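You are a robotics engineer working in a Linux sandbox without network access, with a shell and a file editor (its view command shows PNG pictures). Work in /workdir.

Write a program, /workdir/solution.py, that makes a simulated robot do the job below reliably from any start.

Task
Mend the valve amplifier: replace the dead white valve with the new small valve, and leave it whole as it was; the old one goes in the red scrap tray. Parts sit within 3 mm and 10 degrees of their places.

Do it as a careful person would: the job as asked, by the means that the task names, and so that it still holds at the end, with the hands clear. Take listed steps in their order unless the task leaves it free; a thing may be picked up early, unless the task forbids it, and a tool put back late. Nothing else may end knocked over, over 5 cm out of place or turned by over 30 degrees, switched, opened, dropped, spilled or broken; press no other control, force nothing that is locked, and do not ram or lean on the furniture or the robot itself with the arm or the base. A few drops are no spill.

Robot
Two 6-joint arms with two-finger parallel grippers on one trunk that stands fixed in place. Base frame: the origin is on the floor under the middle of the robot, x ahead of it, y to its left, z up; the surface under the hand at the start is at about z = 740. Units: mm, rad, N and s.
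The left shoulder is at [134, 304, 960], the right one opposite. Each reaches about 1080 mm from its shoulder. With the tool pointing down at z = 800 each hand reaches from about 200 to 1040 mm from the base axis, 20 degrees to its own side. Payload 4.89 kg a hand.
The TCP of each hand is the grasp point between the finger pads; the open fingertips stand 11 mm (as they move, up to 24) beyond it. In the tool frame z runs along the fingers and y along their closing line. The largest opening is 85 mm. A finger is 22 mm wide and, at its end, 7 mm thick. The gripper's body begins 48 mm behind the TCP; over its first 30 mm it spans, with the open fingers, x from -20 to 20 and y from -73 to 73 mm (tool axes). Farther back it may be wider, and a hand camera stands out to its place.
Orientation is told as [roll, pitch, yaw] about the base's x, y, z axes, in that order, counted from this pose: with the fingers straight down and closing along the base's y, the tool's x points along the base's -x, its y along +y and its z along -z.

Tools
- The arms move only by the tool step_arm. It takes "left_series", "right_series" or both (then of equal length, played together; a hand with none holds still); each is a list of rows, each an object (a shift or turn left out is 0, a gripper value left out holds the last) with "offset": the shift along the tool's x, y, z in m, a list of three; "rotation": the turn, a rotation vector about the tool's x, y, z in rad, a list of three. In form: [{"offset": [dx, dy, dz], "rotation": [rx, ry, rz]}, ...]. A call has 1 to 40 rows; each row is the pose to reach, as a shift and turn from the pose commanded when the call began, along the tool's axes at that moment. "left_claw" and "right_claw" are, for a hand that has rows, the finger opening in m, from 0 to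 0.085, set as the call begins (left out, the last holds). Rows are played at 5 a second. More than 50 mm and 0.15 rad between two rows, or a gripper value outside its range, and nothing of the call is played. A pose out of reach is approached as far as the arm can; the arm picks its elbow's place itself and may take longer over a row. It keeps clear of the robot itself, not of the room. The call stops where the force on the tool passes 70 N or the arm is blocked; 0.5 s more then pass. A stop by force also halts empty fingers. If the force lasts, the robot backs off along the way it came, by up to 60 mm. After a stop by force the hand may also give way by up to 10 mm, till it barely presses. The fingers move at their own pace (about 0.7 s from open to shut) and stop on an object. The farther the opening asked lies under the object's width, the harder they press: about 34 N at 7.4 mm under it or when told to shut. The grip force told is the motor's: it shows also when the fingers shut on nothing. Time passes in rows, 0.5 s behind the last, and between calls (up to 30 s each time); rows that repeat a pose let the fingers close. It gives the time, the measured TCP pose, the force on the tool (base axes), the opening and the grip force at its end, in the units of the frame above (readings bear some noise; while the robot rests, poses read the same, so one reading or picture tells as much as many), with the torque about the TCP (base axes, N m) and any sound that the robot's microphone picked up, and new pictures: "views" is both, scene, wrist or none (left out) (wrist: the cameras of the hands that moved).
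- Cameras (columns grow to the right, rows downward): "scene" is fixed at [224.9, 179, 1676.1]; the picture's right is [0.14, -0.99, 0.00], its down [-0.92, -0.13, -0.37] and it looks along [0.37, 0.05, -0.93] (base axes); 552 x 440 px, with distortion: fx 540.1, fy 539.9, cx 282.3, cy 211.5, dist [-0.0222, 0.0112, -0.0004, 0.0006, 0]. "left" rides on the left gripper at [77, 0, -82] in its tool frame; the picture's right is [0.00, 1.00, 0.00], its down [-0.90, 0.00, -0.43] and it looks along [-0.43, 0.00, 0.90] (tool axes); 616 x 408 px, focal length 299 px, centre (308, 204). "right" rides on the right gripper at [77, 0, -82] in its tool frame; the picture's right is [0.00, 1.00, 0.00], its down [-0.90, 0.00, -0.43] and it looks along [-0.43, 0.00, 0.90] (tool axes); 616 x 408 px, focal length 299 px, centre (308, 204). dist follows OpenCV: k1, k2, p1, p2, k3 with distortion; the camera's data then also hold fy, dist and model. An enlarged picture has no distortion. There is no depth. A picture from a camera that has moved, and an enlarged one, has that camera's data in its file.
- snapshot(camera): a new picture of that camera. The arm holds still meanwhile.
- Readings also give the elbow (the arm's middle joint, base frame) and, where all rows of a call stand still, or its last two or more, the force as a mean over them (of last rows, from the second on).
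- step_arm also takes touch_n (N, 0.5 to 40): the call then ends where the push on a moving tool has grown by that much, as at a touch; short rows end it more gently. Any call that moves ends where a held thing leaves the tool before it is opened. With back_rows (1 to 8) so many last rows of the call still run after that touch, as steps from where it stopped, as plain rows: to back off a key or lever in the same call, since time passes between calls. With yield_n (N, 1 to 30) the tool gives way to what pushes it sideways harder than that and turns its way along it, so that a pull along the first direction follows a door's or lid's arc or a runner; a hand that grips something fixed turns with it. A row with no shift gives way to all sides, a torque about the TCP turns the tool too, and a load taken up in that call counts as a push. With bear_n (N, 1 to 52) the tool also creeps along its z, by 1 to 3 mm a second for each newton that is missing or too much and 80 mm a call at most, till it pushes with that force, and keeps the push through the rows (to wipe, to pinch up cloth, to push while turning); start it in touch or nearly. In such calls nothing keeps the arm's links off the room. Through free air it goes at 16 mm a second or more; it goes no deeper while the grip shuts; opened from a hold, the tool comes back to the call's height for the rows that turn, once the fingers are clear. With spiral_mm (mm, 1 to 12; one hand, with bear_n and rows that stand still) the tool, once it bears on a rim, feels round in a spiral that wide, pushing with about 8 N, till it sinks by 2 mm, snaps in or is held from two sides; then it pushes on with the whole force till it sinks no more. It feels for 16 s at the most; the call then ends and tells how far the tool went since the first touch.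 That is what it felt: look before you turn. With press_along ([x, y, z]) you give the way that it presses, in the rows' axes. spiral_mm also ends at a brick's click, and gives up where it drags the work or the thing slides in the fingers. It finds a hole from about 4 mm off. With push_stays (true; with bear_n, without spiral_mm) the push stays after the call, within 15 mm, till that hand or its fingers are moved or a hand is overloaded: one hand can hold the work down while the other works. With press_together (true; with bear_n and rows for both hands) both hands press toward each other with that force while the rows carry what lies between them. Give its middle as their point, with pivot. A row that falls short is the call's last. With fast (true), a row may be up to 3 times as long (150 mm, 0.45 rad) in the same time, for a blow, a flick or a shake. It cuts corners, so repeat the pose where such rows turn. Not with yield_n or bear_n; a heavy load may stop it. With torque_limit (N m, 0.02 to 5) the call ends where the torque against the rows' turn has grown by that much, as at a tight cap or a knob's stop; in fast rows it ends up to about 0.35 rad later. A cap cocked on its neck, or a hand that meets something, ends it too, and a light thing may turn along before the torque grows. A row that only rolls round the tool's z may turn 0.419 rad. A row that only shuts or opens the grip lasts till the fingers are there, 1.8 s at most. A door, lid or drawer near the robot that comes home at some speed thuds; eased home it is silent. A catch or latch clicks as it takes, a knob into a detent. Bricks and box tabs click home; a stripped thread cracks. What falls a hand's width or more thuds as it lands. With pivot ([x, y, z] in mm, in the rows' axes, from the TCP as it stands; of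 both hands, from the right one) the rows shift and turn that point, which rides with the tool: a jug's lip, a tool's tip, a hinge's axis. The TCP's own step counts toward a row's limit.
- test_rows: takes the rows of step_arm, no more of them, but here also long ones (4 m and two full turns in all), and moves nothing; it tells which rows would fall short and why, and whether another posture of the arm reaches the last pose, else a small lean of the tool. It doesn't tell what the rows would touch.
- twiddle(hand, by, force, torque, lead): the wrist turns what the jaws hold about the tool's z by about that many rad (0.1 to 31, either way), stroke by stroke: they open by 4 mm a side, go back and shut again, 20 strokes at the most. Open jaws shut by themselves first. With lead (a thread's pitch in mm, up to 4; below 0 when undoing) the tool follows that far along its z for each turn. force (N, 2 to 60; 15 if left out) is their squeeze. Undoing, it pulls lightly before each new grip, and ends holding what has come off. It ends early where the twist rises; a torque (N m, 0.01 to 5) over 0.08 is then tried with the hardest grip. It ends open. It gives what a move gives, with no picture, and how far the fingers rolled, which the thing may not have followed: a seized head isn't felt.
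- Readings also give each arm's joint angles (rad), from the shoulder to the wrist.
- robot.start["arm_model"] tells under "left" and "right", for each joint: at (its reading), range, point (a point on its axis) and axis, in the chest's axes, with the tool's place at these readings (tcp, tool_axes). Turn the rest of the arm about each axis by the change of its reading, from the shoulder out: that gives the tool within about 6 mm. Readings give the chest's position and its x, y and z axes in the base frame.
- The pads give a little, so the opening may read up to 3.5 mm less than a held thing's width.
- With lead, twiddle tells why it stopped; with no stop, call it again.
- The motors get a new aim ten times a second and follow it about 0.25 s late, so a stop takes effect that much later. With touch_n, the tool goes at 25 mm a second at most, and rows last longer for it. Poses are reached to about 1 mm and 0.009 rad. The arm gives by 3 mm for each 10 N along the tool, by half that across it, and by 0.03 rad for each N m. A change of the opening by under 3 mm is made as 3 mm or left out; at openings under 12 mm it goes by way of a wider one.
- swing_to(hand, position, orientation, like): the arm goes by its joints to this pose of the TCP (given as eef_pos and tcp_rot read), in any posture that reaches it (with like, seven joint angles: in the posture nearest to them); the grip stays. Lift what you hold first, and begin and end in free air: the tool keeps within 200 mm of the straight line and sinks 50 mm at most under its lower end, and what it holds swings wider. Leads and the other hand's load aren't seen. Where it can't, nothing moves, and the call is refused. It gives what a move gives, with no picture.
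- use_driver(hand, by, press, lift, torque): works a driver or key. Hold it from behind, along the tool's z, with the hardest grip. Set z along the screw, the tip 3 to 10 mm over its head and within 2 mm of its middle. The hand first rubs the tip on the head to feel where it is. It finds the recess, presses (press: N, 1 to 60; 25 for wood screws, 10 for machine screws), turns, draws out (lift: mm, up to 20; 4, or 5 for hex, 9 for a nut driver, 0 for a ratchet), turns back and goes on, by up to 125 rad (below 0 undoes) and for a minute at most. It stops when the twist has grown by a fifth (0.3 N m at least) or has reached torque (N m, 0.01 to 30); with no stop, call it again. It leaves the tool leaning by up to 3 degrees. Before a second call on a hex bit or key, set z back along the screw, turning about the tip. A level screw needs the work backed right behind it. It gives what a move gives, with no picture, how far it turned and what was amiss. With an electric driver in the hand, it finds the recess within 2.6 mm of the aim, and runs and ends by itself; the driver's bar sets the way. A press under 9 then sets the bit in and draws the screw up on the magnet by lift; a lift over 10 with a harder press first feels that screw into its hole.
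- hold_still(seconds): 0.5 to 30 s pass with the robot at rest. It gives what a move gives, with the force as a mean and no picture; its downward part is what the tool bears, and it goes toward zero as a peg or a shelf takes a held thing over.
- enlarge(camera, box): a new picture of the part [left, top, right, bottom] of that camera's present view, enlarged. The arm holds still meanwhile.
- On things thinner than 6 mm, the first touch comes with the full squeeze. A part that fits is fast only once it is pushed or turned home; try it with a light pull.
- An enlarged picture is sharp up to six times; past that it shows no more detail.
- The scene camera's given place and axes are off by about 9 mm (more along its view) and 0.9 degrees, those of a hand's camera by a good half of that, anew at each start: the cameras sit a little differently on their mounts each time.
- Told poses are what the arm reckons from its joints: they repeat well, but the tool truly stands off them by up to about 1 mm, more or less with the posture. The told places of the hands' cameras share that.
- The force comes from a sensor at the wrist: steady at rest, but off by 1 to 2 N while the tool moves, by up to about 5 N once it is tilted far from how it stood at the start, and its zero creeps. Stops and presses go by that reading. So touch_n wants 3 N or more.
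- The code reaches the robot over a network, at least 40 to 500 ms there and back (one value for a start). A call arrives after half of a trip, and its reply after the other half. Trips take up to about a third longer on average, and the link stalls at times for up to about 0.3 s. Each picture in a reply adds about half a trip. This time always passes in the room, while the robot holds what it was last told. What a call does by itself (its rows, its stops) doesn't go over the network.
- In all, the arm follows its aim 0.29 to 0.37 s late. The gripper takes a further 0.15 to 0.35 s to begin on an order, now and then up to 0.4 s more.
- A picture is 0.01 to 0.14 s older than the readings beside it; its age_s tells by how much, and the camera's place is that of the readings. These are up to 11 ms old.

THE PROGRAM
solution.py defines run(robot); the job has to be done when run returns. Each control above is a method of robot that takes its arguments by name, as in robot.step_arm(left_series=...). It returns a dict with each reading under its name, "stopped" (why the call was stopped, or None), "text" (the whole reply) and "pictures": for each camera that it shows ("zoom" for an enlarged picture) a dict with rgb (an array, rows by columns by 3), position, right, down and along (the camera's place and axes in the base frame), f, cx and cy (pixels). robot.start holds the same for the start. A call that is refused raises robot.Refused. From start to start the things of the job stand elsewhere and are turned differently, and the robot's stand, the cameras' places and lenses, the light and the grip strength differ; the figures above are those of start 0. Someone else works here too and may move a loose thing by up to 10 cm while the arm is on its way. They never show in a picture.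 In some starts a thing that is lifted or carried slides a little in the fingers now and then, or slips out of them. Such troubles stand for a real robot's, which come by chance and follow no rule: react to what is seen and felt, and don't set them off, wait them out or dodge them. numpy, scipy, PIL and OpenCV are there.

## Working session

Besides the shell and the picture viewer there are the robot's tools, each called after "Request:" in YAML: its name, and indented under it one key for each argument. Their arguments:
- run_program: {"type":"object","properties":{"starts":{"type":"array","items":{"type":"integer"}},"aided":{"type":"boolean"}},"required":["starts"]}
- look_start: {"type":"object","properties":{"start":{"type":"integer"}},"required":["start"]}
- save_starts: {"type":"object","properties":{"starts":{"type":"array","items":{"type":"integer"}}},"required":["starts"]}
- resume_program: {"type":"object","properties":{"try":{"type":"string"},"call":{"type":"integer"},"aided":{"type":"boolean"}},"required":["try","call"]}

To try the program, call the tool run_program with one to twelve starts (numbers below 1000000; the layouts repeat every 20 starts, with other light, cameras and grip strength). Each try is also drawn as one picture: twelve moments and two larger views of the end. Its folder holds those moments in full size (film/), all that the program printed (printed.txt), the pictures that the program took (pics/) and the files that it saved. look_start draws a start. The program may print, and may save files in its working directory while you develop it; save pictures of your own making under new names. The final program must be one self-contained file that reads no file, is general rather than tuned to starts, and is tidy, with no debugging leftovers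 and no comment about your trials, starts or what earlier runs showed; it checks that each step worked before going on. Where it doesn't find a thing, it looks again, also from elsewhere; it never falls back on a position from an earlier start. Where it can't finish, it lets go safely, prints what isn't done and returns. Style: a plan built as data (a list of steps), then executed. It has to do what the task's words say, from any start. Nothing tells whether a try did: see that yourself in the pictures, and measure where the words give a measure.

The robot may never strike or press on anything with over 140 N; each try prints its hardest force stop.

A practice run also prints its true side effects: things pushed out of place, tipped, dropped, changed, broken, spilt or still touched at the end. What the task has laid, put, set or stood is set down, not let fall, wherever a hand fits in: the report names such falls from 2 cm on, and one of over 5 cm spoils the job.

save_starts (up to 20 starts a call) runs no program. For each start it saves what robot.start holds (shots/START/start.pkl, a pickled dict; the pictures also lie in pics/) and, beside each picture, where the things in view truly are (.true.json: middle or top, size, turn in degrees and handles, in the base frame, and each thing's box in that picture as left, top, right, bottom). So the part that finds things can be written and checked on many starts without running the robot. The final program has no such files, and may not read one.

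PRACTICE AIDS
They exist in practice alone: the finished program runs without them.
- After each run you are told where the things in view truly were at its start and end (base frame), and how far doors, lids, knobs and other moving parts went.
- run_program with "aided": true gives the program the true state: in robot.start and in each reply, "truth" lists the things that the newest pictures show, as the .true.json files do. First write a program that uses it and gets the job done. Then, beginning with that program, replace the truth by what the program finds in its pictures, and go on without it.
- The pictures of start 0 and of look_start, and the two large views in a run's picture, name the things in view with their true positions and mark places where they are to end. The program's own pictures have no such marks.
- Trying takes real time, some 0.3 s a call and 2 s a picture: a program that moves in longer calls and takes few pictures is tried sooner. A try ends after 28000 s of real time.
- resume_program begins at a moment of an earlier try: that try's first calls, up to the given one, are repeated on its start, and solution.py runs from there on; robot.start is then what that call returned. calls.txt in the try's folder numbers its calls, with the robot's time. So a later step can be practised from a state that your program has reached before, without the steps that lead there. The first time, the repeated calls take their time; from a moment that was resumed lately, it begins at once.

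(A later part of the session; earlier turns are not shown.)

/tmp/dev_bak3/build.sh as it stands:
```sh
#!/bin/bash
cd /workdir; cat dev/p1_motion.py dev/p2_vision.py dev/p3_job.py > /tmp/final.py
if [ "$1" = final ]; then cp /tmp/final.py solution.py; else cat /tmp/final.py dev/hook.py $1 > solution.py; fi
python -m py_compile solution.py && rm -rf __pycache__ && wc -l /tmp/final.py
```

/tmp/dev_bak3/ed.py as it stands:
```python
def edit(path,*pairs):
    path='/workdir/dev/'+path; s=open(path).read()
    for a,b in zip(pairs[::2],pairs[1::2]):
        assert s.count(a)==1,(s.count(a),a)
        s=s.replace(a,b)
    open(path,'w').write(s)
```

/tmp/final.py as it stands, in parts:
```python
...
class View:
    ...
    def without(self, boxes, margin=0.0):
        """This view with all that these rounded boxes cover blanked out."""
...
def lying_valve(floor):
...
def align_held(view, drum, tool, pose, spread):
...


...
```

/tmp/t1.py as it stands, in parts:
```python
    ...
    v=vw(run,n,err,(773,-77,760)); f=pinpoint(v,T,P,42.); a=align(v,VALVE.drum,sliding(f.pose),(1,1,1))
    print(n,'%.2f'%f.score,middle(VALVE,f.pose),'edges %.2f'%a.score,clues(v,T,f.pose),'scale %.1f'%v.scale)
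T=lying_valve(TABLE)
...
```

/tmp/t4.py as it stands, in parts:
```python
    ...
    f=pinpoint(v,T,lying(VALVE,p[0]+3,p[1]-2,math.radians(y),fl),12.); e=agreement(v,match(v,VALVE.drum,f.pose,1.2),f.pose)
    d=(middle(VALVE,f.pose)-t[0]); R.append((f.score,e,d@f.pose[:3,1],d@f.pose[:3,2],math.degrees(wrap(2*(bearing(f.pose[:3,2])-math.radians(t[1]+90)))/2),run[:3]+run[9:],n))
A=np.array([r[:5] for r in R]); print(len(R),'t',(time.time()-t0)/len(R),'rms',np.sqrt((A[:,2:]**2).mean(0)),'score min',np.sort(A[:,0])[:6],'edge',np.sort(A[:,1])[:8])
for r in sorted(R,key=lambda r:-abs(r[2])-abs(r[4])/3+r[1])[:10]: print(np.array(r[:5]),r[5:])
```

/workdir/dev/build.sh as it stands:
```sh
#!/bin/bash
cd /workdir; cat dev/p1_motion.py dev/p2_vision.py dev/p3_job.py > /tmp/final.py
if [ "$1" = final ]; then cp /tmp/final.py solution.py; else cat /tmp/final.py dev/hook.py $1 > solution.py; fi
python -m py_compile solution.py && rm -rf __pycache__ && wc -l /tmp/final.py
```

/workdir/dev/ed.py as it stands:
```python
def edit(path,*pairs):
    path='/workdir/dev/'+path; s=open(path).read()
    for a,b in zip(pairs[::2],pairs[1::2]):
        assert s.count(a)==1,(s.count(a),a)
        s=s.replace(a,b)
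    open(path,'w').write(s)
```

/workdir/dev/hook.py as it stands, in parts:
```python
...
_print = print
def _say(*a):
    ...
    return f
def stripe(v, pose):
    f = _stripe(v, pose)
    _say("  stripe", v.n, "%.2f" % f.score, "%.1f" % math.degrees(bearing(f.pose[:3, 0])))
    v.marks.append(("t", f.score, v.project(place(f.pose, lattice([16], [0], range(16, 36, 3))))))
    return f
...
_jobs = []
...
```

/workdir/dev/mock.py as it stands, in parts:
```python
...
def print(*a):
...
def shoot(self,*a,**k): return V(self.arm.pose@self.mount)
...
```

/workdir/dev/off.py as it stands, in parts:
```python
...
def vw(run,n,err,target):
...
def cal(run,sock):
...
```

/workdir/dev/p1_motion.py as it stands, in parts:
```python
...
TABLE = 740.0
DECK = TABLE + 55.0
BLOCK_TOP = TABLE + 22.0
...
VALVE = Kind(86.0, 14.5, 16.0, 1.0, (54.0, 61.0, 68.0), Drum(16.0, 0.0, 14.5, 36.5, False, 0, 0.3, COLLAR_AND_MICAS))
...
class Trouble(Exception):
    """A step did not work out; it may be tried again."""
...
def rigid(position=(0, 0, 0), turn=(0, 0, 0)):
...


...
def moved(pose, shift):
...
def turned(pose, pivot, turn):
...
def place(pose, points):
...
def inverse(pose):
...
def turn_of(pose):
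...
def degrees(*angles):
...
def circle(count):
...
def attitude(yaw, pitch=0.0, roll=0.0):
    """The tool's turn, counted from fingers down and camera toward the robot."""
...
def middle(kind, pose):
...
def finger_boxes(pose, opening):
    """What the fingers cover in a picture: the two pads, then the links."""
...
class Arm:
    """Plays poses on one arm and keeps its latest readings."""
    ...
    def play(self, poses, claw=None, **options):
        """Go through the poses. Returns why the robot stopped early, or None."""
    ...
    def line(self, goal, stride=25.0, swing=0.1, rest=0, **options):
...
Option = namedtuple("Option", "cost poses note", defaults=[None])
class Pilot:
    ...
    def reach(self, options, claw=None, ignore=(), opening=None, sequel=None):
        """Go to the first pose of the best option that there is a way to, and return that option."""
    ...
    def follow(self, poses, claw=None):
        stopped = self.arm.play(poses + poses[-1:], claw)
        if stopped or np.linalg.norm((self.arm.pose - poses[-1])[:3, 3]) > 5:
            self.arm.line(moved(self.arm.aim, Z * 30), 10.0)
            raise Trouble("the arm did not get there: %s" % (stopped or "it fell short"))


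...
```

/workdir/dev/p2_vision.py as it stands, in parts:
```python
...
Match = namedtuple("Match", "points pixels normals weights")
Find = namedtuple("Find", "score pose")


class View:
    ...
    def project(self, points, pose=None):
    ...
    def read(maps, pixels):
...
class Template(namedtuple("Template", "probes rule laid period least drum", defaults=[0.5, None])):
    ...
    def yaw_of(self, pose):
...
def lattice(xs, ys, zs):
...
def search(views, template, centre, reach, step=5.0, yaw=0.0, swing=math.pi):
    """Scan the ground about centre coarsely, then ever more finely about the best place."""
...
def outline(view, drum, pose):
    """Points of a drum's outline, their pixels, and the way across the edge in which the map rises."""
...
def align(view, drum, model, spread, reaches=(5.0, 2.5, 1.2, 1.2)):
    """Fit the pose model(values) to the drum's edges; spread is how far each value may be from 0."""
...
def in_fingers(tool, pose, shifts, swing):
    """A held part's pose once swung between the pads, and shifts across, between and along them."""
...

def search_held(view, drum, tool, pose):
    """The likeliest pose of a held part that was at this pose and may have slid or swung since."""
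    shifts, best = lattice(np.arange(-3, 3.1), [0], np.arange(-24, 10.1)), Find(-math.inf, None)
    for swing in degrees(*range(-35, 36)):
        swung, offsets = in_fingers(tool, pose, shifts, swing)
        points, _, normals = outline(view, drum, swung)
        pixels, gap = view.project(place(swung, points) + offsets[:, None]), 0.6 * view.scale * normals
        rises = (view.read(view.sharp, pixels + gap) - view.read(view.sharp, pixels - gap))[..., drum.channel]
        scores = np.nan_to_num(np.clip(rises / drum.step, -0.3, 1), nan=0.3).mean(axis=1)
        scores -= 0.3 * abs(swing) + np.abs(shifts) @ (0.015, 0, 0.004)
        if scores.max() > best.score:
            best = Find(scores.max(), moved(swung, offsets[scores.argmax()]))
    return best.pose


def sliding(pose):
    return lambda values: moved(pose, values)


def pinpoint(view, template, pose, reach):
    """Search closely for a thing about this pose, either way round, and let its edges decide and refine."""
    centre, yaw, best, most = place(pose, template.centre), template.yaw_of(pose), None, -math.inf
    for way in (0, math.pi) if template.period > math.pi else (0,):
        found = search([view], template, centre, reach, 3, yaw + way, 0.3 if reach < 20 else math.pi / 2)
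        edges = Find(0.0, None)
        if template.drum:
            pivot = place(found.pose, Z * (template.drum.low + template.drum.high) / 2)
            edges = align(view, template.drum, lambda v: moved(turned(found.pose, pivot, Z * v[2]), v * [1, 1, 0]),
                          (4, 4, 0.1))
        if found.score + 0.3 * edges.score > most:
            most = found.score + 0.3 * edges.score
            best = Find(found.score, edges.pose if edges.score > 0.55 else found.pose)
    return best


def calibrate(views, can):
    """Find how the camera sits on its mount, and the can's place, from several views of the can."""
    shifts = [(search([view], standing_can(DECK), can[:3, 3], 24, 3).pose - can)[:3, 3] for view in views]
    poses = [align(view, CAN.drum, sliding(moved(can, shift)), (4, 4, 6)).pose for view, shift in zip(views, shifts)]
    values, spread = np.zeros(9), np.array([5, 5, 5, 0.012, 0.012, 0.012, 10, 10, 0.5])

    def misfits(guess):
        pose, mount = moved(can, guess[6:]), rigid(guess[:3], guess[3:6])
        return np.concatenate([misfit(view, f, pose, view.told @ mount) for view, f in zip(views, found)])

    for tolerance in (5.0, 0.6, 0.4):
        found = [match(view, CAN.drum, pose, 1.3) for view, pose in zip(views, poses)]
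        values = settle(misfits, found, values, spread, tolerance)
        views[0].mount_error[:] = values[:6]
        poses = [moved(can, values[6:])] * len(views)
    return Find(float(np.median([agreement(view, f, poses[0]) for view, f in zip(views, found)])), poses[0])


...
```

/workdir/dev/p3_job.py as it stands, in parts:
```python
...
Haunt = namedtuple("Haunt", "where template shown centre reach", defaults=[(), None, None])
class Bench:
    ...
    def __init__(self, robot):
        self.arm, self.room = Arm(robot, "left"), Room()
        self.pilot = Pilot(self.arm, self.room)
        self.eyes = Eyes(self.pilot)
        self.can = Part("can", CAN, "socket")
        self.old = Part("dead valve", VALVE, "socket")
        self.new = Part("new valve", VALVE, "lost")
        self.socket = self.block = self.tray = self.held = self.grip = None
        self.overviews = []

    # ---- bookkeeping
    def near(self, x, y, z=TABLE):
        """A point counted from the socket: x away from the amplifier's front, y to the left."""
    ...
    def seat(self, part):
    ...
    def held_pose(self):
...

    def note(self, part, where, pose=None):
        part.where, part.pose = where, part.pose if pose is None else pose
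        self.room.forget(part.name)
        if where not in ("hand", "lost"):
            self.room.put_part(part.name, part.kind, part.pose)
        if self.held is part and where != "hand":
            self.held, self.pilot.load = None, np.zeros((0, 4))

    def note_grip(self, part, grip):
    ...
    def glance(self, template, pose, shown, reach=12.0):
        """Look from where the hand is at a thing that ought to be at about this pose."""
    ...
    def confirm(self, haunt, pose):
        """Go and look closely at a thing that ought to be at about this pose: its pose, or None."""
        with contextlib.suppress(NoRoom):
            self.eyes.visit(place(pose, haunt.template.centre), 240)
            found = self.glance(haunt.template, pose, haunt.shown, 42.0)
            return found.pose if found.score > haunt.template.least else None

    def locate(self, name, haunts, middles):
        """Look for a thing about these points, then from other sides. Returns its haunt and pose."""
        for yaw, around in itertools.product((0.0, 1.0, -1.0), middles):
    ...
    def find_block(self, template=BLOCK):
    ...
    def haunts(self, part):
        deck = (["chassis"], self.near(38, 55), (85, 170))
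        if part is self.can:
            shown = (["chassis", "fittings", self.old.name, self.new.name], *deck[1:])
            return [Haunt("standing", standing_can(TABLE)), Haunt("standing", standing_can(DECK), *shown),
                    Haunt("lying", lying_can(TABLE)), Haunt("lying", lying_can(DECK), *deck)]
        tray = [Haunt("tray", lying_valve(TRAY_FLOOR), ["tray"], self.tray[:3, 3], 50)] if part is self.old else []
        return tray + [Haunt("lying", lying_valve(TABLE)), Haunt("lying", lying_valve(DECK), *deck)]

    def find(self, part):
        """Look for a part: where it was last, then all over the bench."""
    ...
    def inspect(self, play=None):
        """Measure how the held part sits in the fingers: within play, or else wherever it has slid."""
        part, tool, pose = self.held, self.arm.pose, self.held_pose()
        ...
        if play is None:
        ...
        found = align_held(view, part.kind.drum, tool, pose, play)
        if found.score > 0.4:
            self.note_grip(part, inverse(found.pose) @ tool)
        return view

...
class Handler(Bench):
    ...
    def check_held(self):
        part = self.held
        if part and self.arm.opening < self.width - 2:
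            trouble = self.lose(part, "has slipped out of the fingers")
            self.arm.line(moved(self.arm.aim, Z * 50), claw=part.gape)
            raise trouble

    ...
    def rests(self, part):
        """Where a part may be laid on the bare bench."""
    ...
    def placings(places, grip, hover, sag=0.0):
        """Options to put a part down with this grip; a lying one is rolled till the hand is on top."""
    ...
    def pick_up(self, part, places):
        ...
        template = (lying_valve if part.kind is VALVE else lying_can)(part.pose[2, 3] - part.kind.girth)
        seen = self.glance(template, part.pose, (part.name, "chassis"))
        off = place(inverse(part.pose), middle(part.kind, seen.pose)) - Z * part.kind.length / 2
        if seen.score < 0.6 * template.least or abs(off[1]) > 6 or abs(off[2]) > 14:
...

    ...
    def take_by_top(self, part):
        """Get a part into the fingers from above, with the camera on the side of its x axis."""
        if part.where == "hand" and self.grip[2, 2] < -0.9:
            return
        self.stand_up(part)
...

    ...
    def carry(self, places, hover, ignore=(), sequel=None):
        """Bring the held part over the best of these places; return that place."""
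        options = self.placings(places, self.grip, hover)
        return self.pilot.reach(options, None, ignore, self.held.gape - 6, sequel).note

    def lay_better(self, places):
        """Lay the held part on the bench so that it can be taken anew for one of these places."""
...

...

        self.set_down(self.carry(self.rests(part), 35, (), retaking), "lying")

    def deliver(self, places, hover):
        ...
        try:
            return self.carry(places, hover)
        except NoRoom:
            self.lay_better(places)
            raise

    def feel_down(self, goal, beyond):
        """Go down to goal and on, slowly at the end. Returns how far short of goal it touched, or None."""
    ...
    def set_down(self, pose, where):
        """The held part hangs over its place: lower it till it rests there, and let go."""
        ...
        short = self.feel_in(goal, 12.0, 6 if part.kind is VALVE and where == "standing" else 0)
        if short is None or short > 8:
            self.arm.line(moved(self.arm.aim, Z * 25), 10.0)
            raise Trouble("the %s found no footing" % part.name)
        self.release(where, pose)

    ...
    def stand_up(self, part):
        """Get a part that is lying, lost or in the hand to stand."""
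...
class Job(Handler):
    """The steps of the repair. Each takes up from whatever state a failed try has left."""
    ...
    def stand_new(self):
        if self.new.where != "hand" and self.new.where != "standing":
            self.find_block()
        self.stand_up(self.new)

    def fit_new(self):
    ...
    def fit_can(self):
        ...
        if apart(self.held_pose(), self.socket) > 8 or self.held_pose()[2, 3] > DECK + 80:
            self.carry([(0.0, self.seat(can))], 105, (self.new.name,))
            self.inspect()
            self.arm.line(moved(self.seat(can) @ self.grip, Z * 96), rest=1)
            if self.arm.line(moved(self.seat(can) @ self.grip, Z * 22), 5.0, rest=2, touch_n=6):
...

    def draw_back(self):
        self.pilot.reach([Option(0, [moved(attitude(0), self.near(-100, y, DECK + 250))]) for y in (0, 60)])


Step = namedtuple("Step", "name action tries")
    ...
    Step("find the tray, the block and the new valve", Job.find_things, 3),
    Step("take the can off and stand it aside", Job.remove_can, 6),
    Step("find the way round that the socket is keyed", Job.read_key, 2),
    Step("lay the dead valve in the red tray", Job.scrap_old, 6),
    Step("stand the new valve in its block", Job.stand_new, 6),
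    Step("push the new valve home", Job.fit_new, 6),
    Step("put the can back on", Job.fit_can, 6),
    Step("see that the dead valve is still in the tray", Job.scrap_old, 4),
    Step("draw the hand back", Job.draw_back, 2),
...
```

View /workdir/pics/m.png

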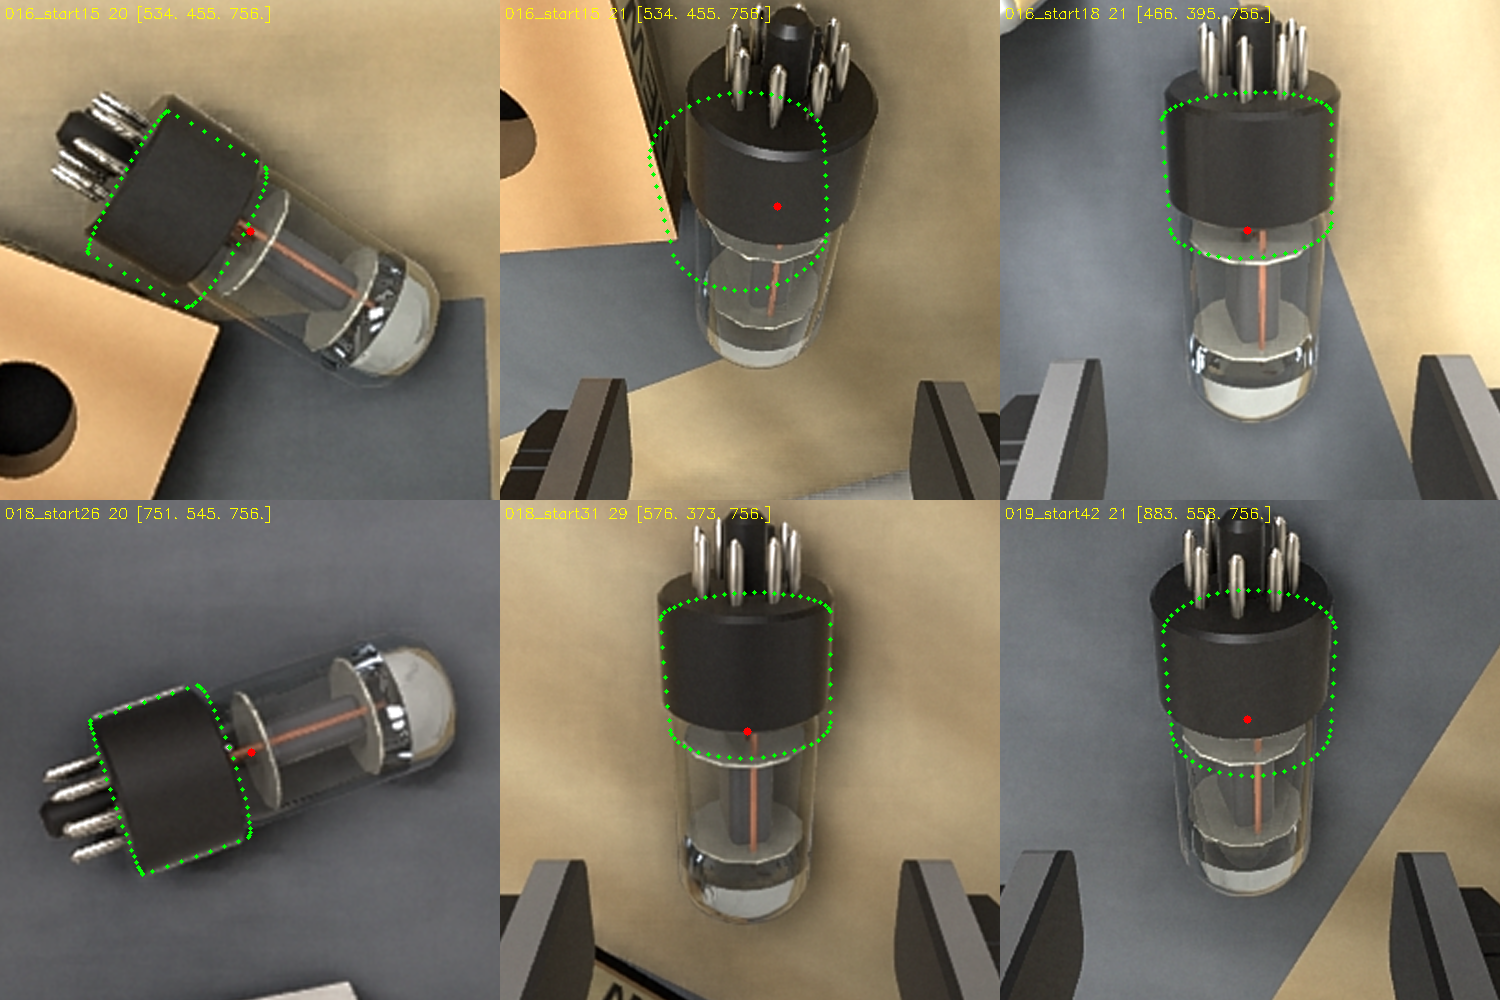

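```bash
cd /workdir && python - <<'EOF'
import sys; sys.path.insert(0,'dev')
from ed import edit
s=open('dev/p2_vision.py').read()
a=s.index('def search_held('); b=s.index('def sliding(')
s=s[:a]+'''def comb(view, drum, candidates):
    """The pose whose outline lies best on edges. Each candidate is a pose, shifts of it and their costs."""
    best = Find(-math.inf, None)
    for pose, shifts, costs in candidates:
        points, _, normals = outline(view, drum, pose)
        pixels, gap = view.project(place(pose, points) + shifts[:, None]), 0.6 * view.scale * normals
        rises = (view.read(view.sharp, pixels + gap) - view.read(view.sharp, pixels - gap))[..., drum.channel]
        scores = np.nan_to_num(np.clip(rises / drum.step, -0.3, 1), nan=0.3).mean(axis=1) - costs
        if scores.max() > best.score:
            best = Find(scores.max(), moved(pose, shifts[scores.argmax()]))
    return best.pose


def search_held(view, drum, tool, pose):
    """The likeliest pose of a held part that was at this pose and may have slid or swung since."""
    shifts = lattice(np.arange(-3, 3.1), [0], np.arange(-24, 10.1))
    costs = np.abs(shifts) @ (0.015, 0, 0.004)
    return comb(view, drum, [(*in_fingers(tool, pose, shifts, swing), costs + 0.3 * abs(swing))
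                             for swing in degrees(*range(-35, 36))])


def align_resting(view, drum, pose):
    """Fit a thing that rests on the level, some mm from this pose, to the drum's edges."""
    def swung(start, angle):
        return turned(start, place(start, Z * (drum.low + drum.high) / 2), Z * angle)

    shifts = lattice(*[np.arange(-12, 12.1)] * 2, [0])
    costs = 0.008 * np.linalg.norm(shifts, axis=1)
    pose = comb(view, drum, [(swung(pose, a), shifts, costs + 0.3 * abs(a)) for a in degrees(*range(-12, 13, 3))])
    return align(view, drum, lambda v: moved(swung(pose, v[2]), v * [1, 1, 0]), (2, 2, 0.06), (2.0, 1.2, 1.2))


'''+s[b:]
a=s.index('def pinpoint('); b=s.index('def calibrate(')
s=s[:a]+'''def pinpoint(view, template, pose, reach):
    """Search closely for a thing about this pose, either way round, and let its edges decide and refine."""
    centre, yaw, finds = place(pose, template.centre), template.yaw_of(pose), []
    for way in (0, math.pi) if template.period > math.pi else (0,):
        found = search([view], template, centre, reach, 3, yaw + way, 0.3 if reach < 20 else math.pi / 2)
        if template.drum:
            edges = align_resting(view, template.drum, found.pose)
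            found = Find(found.score, edges.pose if edges.score > 0.55 else found.pose, 0.8 * (edges.score - 0.55))
        finds.append(found)
    return max(finds, key=lambda find: find.score + find.credit)


'''+s[b:]
s=s.replace('''Find = namedtuple("Find", "score pose")
''','''# Credit is what the thing's outline adds to the score of its colours, or takes from it.
Find = namedtuple("Find", "score pose credit", defaults=[0.0])
''')
open('dev/p2_vision.py','w').write(s)
EOF
grep -n "finds, key=lambda find: find.score - 0.01" dev/p3_job.py
sed -i 's/R.append((f.score,e,/R.append((f.score+f.credit,e,/; s/-abs(r\[2\])-abs(r\[4\])\/3+r\[1\]/r[1]/' /tmp/t4.py; python /tmp/t4.py; sed -i "s/'%.2f'%f.score,middle/'%.2f %.2f'%(f.score,f.score+f.credit),middle/; s/,clues(v,T,f.pose),'scale %.1f'%v.scale//" /tmp/t1.py; python /tmp/t1.py
```

```text
192:        return (*max(finds, key=lambda find: find.score - 0.01 * find.pose[2, 3]), view)
118 t 0.1791658159029686 rms [0.68 0.73 8.69] score min [0.87 0.9  0.92 0.96 0.98 1.  ] edge [0.21 0.26 0.54 0.59 0.62 0.63 0.64 0.64]
[ 0.87  0.21  3.44  2.41 13.73] ('01615', 20)
[ 0.92  0.26  1.27  1.48 10.27] ('01826', 20)
[0.96 0.54 1.23 0.42 0.82] ('01944', 45)
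[ 1.06  0.59  0.15 -1.21 -2.9 ] ('01945', 45)
[1.02 0.62 1.59 0.28 0.26] ('01944', 18)
[ 1.02  0.63 -0.8  -0.43 10.75] ('0168', 20)
[ 1.03  0.64  0.99 -0.18 10.21] ('01949', 21)
[ 1.03  0.64 -1.41  0.21  9.37] ('01714', 27)
[ 0.9   0.65 -0.07 -0.45 -0.64] ('0161', 18)
[ 1.11  0.65 -0.14 -1.28 -3.1 ] ('01945', 18)
[ 0.07 -4.9  -1.3  -0.   -0.01  0.  ] 0.8305905759334564 [824.52 114.72 794.99]
66 0.81 0.95 [773.38 -77.7  760.  ] edges 0.72
252 0.69 0.87 [773.49 -77.49 760.  ] edges 0.78
254 0.80 1.01 [773.36 -77.68 760.  ] edges 0.82
261 0.69 0.88 [773.08 -77.2  760.  ] edges 0.79
280 0.83 0.93 [773.39 -77.7  760.  ] edges 0.67
282 0.81 0.92 [773.63 -77.93 760.  ] edges 0.67
259 0.77 0.43 [ 915.48 -190.88  756.  ] edges 0.09
263 0.80 0.56 [ 872.37 -200.1   756.  ] edges 0.10
272 0.83 0.67 [ 866.13 -201.62  756.  ] edges 0.08
72 0.96 1.09 [771.76 513.78 756.  ] edges 0.77
72 0.95 0.90 [767.52 506.16 778.  ] edges 0.36
89 0.90 1.06 [805.43 573.33 756.  ] edges 0.77
89 0.91 0.82 [803.8  564.85 778.  ] edges 0.42
113 0.91 0.88 [760.27 391.31 756.  ] edges 0.58
113 0.95 1.20 [753.4  392.28 778.  ] edges 0.87
123 0.91 0.87 [759.94 389.97 756.  ] edges 0.58
123 0.94 1.17 [753.34 392.57 778.  ] edges 0.84
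127 0.78 0.47 [935.08 302.45 756.  ] edges 0.05
127 0.73 0.40 [925.66 312.32 778.  ] edges 0.10
130 0.70 0.42 [919.09 271.79 756.  ] edges 0.09
130 0.80 0.50 [984.82 347.   778.  ] edges 0.18
```

```bash
cd /workdir && cat > /tmp/t6.py <<'EOF'
exec(open('/workdir/dev/off.py').read())
run='020_start105'; err,f=cal(run,(675,115))
tool=rigid((740.6,395.9,865.4)); tool[:3,:3]=Rotation.from_euler('xyz',[0.012,-1.011,0.124]).as_matrix()*[-1,1,-1]
pose=rigid((757,397,783)); print('in tool',(inverse(tool)@pose)[:3,[2,3]].T)
v=vw(run,104,err,place(pose,Z*25)); v=v.without(finger_boxes(tool,30.9)[:2]); print(v.scale)
p1=search_held(v,VALVE.drum,tool,pose); f=align_held(v,VALVE.drum,tool,p1,(1.5,.4,2,.03)); print(f.score,middle(VALVE,f.pose),math.degrees(math.acos(f.pose[2,2])))
shifts = lattice(np.arange(-8, 8.1), [0], np.arange(-24, 10.1)); costs = np.abs(shifts) @ (0.015, 0, 0.004)
p2=comb(v,VALVE.drum,[(*in_fingers(tool, pose, shifts, s), costs*0) for s in degrees(*range(-50, 51))]); g=align_held(v,VALVE.drum,tool,p2,(1.5,.4,2,.03)); print(g.score,middle(VALVE,g.pose),math.degrees(math.acos(g.pose[2,2])))
k=2; im=cv2.resize(np.clip(v.rgb*2.5,0,255).astype(np.uint8)[...,::-1],None,fx=k,fy=k)
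for P,c in ((pose,(0,0,255)),(f.pose,(0,255,255)),(g.pose,(0,255,0))):
    for q in outline(v,VALVE.drum,P)[1]: cv2.circle(im,tuple(((q+.5)*k).astype(int).tolist()),2,c,-1)
cv2.imwrite('/workdir/pics/m.png',im)
EOF
python /tmp/t6.py
```

```text
in tool [[-0.85  0.01 -0.53]
 [61.11 -1.63 57.65]]
5.702225577026042
0.2877361476421356 [758.24 396.92 834.59] 1.6549847682241834
0.3491980731487274 [764.41 397.61 832.79] 0.7863182750778229
```

View /workdir/pics/m.png

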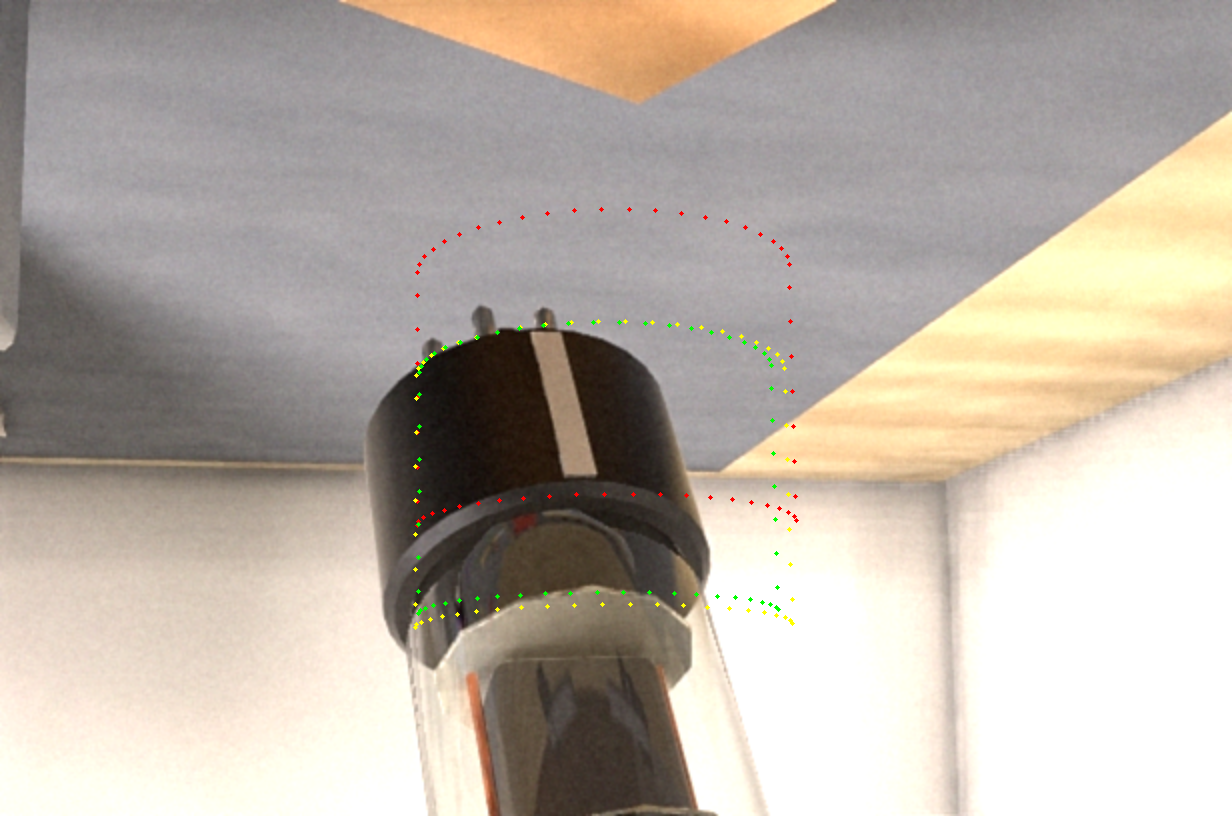

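```bash
cd /workdir && cat > /tmp/t7.py <<'EOF'
import re,glob,numpy as np,collections
ins=collections.defaultdict(list)
for f in sorted(glob.glob('/workdir/runs/01[7-9]_*/log.txt')):
    L=[l for l in open(f).read().split('\n') if 'truth' not in l]; held=None; run=f.split('/')[-2]; prev=''; first=True
    for l in L:
        m=re.search(r'held (.*) in tool',l)
        if m and held is None: held=m[1]; first=True
        if ' note ' in l and held and held in l: held=None
        m=re.search(r'align (\d+) (\S+)',l)
        if m and held and 'search' not in prev: ins[held,first].append((float(m[2]),run[:3]+run[9:],m[1])); first=False
        prev=l
for k,v in ins.items(): print(k,len(v),sorted(v)[:7])
EOF
python /tmp/t7.py; sed -n 30,110p dev/mock.py
```

```text
('can', True) 53 [(0.81, '01714', '13'), (0.9, '01713', '47'), (0.9, '01952', '38'), (0.91, '01829', '10'), (0.91, '01942', '10'), (0.91, '01942', '39'), (0.91, '01959', '10')]
('can', False) 67 [(0.83, '01830', '36'), (0.86, '01949', '40'), (0.87, '01942', '40'), (0.89, '01836', '36'), (0.89, '01945', '41'), (0.9, '01951', '39'), (0.9, '01957', '36')]
('dead valve', True) 22 [(0.7, '01952', '17'), (0.73, '01949', '15'), (0.73, '01957', '15'), (0.8, '01836', '15'), (0.83, '01829', '15'), (0.83, '01837', '15'), (0.89, '01832', '15')]
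('new valve', True) 45 [(0.49, '01944', '34'), (0.61, '01714', '37'), (0.64, '01949', '22'), (0.67, '01713', '29'), (0.67, '01959', '34'), (0.69, '01830', '30'), (0.7, '01942', '22')]
('new valve', False) 70 [(0.67, '01944', '23'), (0.71, '01945', '23'), (0.72, '01942', '23'), (0.75, '01959', '23'), (0.78, '01823', '31'), (0.78, '01823', '32'), (0.78, '01831', '31')]
            c=round(left_claw*1000,3); r['left_opening']={19:28.5,30:40.3}.get(c,c)
        job=s.job
        if job.held and left_claw is None and not o and rng.random()<SLIP and job.held_pose()[2,3]>770: job.drop(); r['left_opening']=19
        return r
class V:
    def __init__(s,pose): s.pose=pose
    def without(s,*a): return s
    def means(s,p): return Look(*np.zeros((4,1)))
def shoot(self,*a,**k): return V(self.arm.pose@self.mount)
Eyes.shoot=shoot
def kind_of(t):
    k=list(t.probes)[0]; return {'rim':'can','body':'can','base':'valve','hole':'block','floor':'tray','foot':'leaflet','bench':'wall'}[k]
def search(views,t,centre,reach,*a,**k):
    kd=kind_of(t); W=JOB.W
    for n in {'valve':['new valve','dead valve']}.get(kd,[kd]):
        P=W[n]
        if kd in('leaflet','wall'): return Find(.9,P)
        if kd=='valve' and n in JOB.room.groups and len(JOB.cur)and n not in JOB.cur: continue
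        if kd in ('valve','can') and (JOB.held and JOB.held.name==n or abs(P[2,2]-t.laid(0)[2,2])>.5 or abs(P[2,3]-t.laid(0)[2,3])>3): continue
        if np.all(np.abs(place(P,t.centre)[:2]-centre[:2])<=np.array(reach)+3): return Find(.95,P if abs(P[2,2])>.5 else frame(P[:3,3],P[:3,2],Z))
    return Find(0.,moved(t.laid(0),[*centre[:2],0]))
def pinpoint(view,t,pose,reach): return search([view],t,place(pose,t.centre),reach)
def calibrate(views,can): return Find(.9,can)
def stripe(view,pose):
    if JOB.held: P=JOB.arm.pose@JOB.inside
    else: P=min((JOB.W[n] for n in('new valve','dead valve')),key=lambda p:apart(p,pose))
    return Find(float(abs(bearing(place(inverse(P),view.pose[:3,3])))<1.15),P)
def upside_down(view,pose): return JOB.W['can'][2,2]<-.9
class Mock(Job):
    def remove_can(s):
        super().remove_can()
        if os.environ.get('FLIP'): s.W['can']=s.W['can']@rigid(Z*92,X*math.pi)
    def turn_over(s,part): s.log.append('TURN'); super().turn_over(part)
    cur=()
    def find(s,part): s.cur=[part.name]; super().find(part); s.cur=()
    def sight(s,part,pose,play=None):
        P=s.W[part.name]; ok=P[2,2]>.9 and apart(P,pose)<6
        return (0.9*ok,frame(P[:3,3],Z,pose[:3,0]) if ok else pose,s.eyes.shoot())
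    def inspect(s,*a): return s.eyes.shoot()
    def note_grip(s,part,grip):
        if s.held is None: s.inside=inverse(grip)@inverse(part.pose)@s.W[part.name]; s.log.append('%s%d/%d'%(part.name[0],round(math.degrees(math.asin(-grip[2,2]))),s.cost))
        super().note_grip(part,grip)
    def feel_down(s,goal,beyond): s.arm.line(goal); return 0.
    def release(s,where,pose):
        s.W[s.held.name]=s.arm.pose@s.inside; super().release(where,pose)
    def drop(s):
        part=s.held; m=middle(part.kind,s.held_pose()); s.log.append('DROP')
        for _ in range(99):
            x,y=m[:2]+[rng.gauss(0,30),rng.gauss(0,30)]; yaw=rng.uniform(-3,3)
            l=place(inverse(s.socket),(x,y,0)); fl=DECK if abs(-l[0]-38)<85 and abs(-l[1]-55)<170 else TABLE
            P=lying(part.kind,x,y,yaw,fl)@spin(rng.randrange(4)*math.pi/2) if part.kind is VALVE or rng.random()<.5 else rigid((x,y,fl))
            if s.room.clearance(part_balls(part.kind,moved(P,Z*14)),('table',))>0: break
        s.W[part.name]=P; s.log.append(str(place(inverse(s.socket),middle(part.kind,P))*[-1,-1,1]))
PLAN[3]=PLAN[3]._replace(action=Mock.remove_can)
_reach=Pilot.reach
def reach(self,*a,**k):
    r=_reach(self,*a,**k); JOB.cost=r.cost; return r
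Pilot.reach=reach
def world(n):
    L=layouts(); T=L[n%20]; g=lambda k:(np.array(T[k][0],float),math.radians(T[k][1]))
    S=g('blue shielding can')[0]; W={}; side=rng.choice((-1,1))*math.pi/2
    b,by=g('valve block'); t,ty=g('red scrap tray') if 'red scrap tray' in T else g('scrap tray'); v,vy=g('new small valve'); l,ly=g('valve leaflet') if 'valve leaflet' in T else (S+[290,60,0],-1.57); vy-=math.radians(78)
    if n>=20:
        S2=np.array([rng.uniform(525,825),rng.uniform(115,215),0]); l=l+S2-S; S=S2
        t=S+[rng.uniform(-100,126),rng.uniform(-200,-180),0]; b=S+[rng.uniform(-80,130),rng.uniform(279,331),0]
        while True:
            v=S+[rng.uniform(-200,110),rng.uniform(150,400),0]; vy=rng.uniform(-3.2,3.2)
            r=Room(); r.put('c',rigid((*S[:2],0)),CHASSIS+FITTINGS); r.put('b',rigid((*b[:2],TABLE),Z*by),[((0,0,11),(30,30,11),0)])
            if r.clearance(part_balls(VALVE,lying(VALVE,*v[:2],vy)),('table',))>8: break
    W['can']=rigid((*S[:2],DECK)); W['dead valve']=rigid((*S[:2],DECK+1),Z*math.pi); W['new valve']=lying(VALVE,*v[:2],vy)@spin(side)
    W['block']=rigid((*b[:2],TABLE),Z*by); W['tray']=rigid((*t[:2],TABLE),Z*(ty+math.pi/2)); W['wall']=rigid((S[0],S[1]+rng.uniform(471,486),TABLE))
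    W['leaflet']=moved(LEAFLET.laid(ly+math.pi/2),(l[0]-66,l[1],0))
    return W,'S%s v%s %.0f b%s'%(S[:2].round(),(v-S)[:2].round(),math.degrees(vy),(b-S)[:2].round())
if __name__=='__main__':
    SLIP=float(sys.argv[2]) if len(sys.argv)>2 else 0
    ns=[n for a in sys.argv[1].split(',') for n in range(int(a.split('-')[0]),int(a.split('-')[-1])+1)]
    _Job=Job
    for n in ns:
        rng=random.Random(n); out.clear(); t0=time.process_time()
        bot=Bot(pickle.load(open(f'/workdir/shots/{n%20}/start.pkl','rb'))); JOB=bot.job=Mock(bot); JOB.W,desc=world(n); JOB.log=[]
        Job=lambda r:JOB
```

```bash
cd /workdir && python - <<'EOF'
import sys; sys.path.insert(0,'dev')
from ed import edit
edit('p1_motion.py',
'''        stopped = self.arm.play(poses + poses[-1:], claw)
        if stopped or np.linalg.norm((self.arm.pose - poses[-1])[:3, 3]) > 5:
''',
'''        def miss():
            return np.linalg.norm((self.arm.pose - poses[-1])[:3, 3])

        stopped = self.arm.play(poses + poses[-1:], claw)
        if not stopped and 5 < miss() < 15:
            stopped = self.arm.line(poses[-1], 3.0, touch_n=6)
        if stopped or miss() > 5:
''')
edit('p3_job.py',
'''        self.socket = self.block = self.tray = self.held = self.grip = None
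        self.overviews = []
''',
'''        self.socket = self.block = self.tray = self.held = self.grip = None
        self.grip_seen, self.overviews = False, []
''',
'''            return found.pose if found.score > haunt.template.least else None
''',
'''            return found.pose if found.score + found.credit > haunt.template.least else None
''',
'''        return tray + [Haunt("lying", lying_valve(TABLE)), Haunt("lying", lying_valve(DECK), *deck)]
''',
'''        block = [Haunt("lying", lying_valve(BLOCK_TOP), ["block"], self.block[:3, 3], 35)]
        return tray + block + [Haunt("lying", lying_valve(TABLE)), Haunt("lying", lying_valve(DECK), *deck)]
''',
'''        return (*max(finds, key=lambda find: find.score - 0.01 * find.pose[2, 3]), view)
''',
'''        best = max(finds, key=lambda find: find.score - 0.01 * find.pose[2, 3])
        return best.score, best.pose, view
''',
'''        if found.score > 0.4:
            self.note_grip(part, inverse(found.pose) @ tool)
''',
'''        self.grip_seen = found.score > 0.45
        if self.grip_seen:
            self.note_grip(part, inverse(found.pose) @ tool)
''',
'''        seen = self.glance(template, part.pose, (part.name, "chassis"))
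''',
'''        seen = self.glance(template, part.pose, (part.name, "chassis", "block", "tray"))
''',
'''        """Bring the held part over the best of these places; return that place."""
        options = self.placings(places, self.grip, hover)
        return self.pilot.reach(options, None, ignore, self.held.gape - 6, sequel).note
''',
'''        """Bring the held part over the best of these places, anew if it has swung; return that place."""
        for _ in range(3):
            grip = self.grip
            pose = self.pilot.reach(self.placings(places, grip, hover), None, ignore, self.held.gape - 6, sequel).note
            self.inspect()
            if np.linalg.norm(turn_of(inverse(grip) @ self.grip)) < 0.15:
                break
        return pose
''',
'''        self.set_down(self.carry(self.rests(part), 35, (), retaking), "lying")
''',
'''        self.set_down(self.carry(self.rests(part), 55, (), retaking), "lying")
''',
'''        try:
            return self.carry(places, hover)
        except NoRoom:
            self.lay_better(places)
            raise
''',
'''        with contextlib.suppress(NoRoom):
            pose = self.carry(places, hover)
            if self.grip_seen or self.held_by_top():
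                return pose
        self.lay_better(places)
        raise Trouble("the part was held awkwardly")
''',
'''        part = self.held
        self.inspect()
        goal = pose @ self.grip
''',
'''        part, goal = self.held, pose @ self.grip
''',
'''        if short is None or short > 8:
            self.arm.line(moved(self.arm.aim, Z * 25), 10.0)
''',
'''        if short is None or short > (8 if self.grip_seen or where == "standing" else 35):
            self.arm.line(moved(self.arm.aim, Z * 25), 10.0)
''',
'''        if part.where == "hand" and self.grip[2, 2] < -0.9:
''',
'''        if part.where == "hand" and self.held_by_top():
''',
'''    def note(self, part, where, pose=None):
''',
'''    def held_by_top(self):
        return self.grip[2, 2] < -0.9

    def note(self, part, where, pose=None):
''',
'''        if self.new.where != "hand" and self.new.where != "standing":
            self.find_block()
        self.stand_up(self.new)
''',
'''        self.stand_up(self.new)
''',
'''            self.carry([(0.0, self.seat(can))], 105, (self.new.name,))
            self.inspect()
''',
'''            self.carry([(0.0, self.seat(can))], 105, (self.new.name,))
''',
'''        self.pilot.reach([Option(0, [moved(attitude(0), self.near(-100, y, DECK + 250))]) for y in (0, 60)])
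''',
'''        self.pilot.reach([Option(cost, [moved(attitude(0), self.near(x, y, DECK + 250))])
                          for cost, (x, y) in enumerate(((-200, 220), (-140, 220), (-140, 120), (-100, 0)))])
''',
'''    Step("take the can off and stand it aside", Job.remove_can, 6),''',
'''    Step("take the can off and stand it aside", Job.remove_can, 10),''',
'''    Step("lay the dead valve in the red tray", Job.scrap_old, 6),
    Step("stand the new valve in its block", Job.stand_new, 6),
    Step("push the new valve home", Job.fit_new, 6),
    Step("put the can back on", Job.fit_can, 6),
''',
'''    Step("lay the dead valve in the red tray", Job.scrap_old, 10),
    Step("see where the block is now", Job.find_block, 2),
    Step("stand the new valve in its block", Job.stand_new, 10),
    Step("push the new valve home", Job.fit_new, 10),
    Step("put the can back on", Job.fit_can, 10),
''')
s=open('dev/mock.py').read()
s=s.replace("    def inspect(s,*a): return s.eyes.shoot()","    def inspect(s,*a): s.grip_seen=True; return s.eyes.shoot()")
open('dev/mock.py','w').write(s)
s=open('dev/hook.py').read()
s=s.replace('''def stripe(v, pose):''','''_pinpoint = pinpoint
def pinpoint(v, t, *a):
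    f = _pinpoint(v, t, *a)
    _say("  pinpoint", v.n, list(t.probes)[0], "%.2f %+.2f" % (f.score, f.credit), place(f.pose, t.centre))
    return f
def stripe(v, pose):''')
open('dev/hook.py','w').write(s)
EOF
cat > dev/x_drop.py <<'EOF'


# ---- development only: let parts fall now and then
import random as _random
_rng = _random.Random(); _budget = [3]; _play = Arm.play
def _play2(self, poses, claw=None, **o):
    job = _jobs[0] if _jobs else None
    if job and self is job.arm and job.held and claw is None and not o and len(poses) > 6 and _budget[0] and _rng.random() < 0.3:
        _budget[0] -= 1; k = _rng.randrange(3, len(poses) - 2); shut = 2 * job.held.kind.radius - 10
        _play(self, poses[:k]); _say("INJECT", job.held.name, middle(job.held.kind, job.held_pose())); _print("x: DROP " + job.held.name)
        watch, self.watch = self.watch, None
        _play(self, poses[k:k + 2], claw=self.opening + 10); self.watch = watch
        return _play(self, (poses[k + 2:] + poses[-1:] * 3), claw=shut)
    return _play(self, poses, claw, **o)
Arm.play = _play2
EOF
cat > dev/sum <<'EOF'
#!/bin/bash
for d in /workdir/runs/$1_*; do echo "$(basename $d): $(sed 's/.*: //; s/^the //' $d/printed.txt | cut -c1-60 | tr '\n' '|') $(grep -c blocked $d/log.txt 2>/dev/null) blocked"; done
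EOF
dev/build.sh dev/x_drop.py; awk 'length>120{print FILENAME": "FNR": "length}' dev/p*.py; dev/mk 0-9 10-19 | cut -c1-250
```

```text
1602 /tmp/final.py
dev/pm.py: 3: 150
dev/pm.py: 8: 150
```

```bash
cd /workdir && mv dev/pm.py dev/montage.py && python - <<'EOF'
import sys; sys.path.insert(0,'dev')
from ed import edit
edit('p3_job.py',
'''            return found.pose if found.score + found.credit > haunt.template.least else None
''',
'''            off = np.abs(place(found.pose, haunt.template.centre) - haunt.centre)[:2] if haunt.reach else None
            if found.score + found.credit > haunt.template.least and (off is None or np.all(off - 8 < haunt.reach)):
                return found.pose
''', '["block"], self.block[:3, 3], 35)', '["block"], self.block[:3, 3], 22)')
EOF
dev/build.sh dev/x_drop.py; awk 'length>120{print FILENAME": "FNR": "length}' dev/p*.py
```

```text
1604 /tmp/final.py
```

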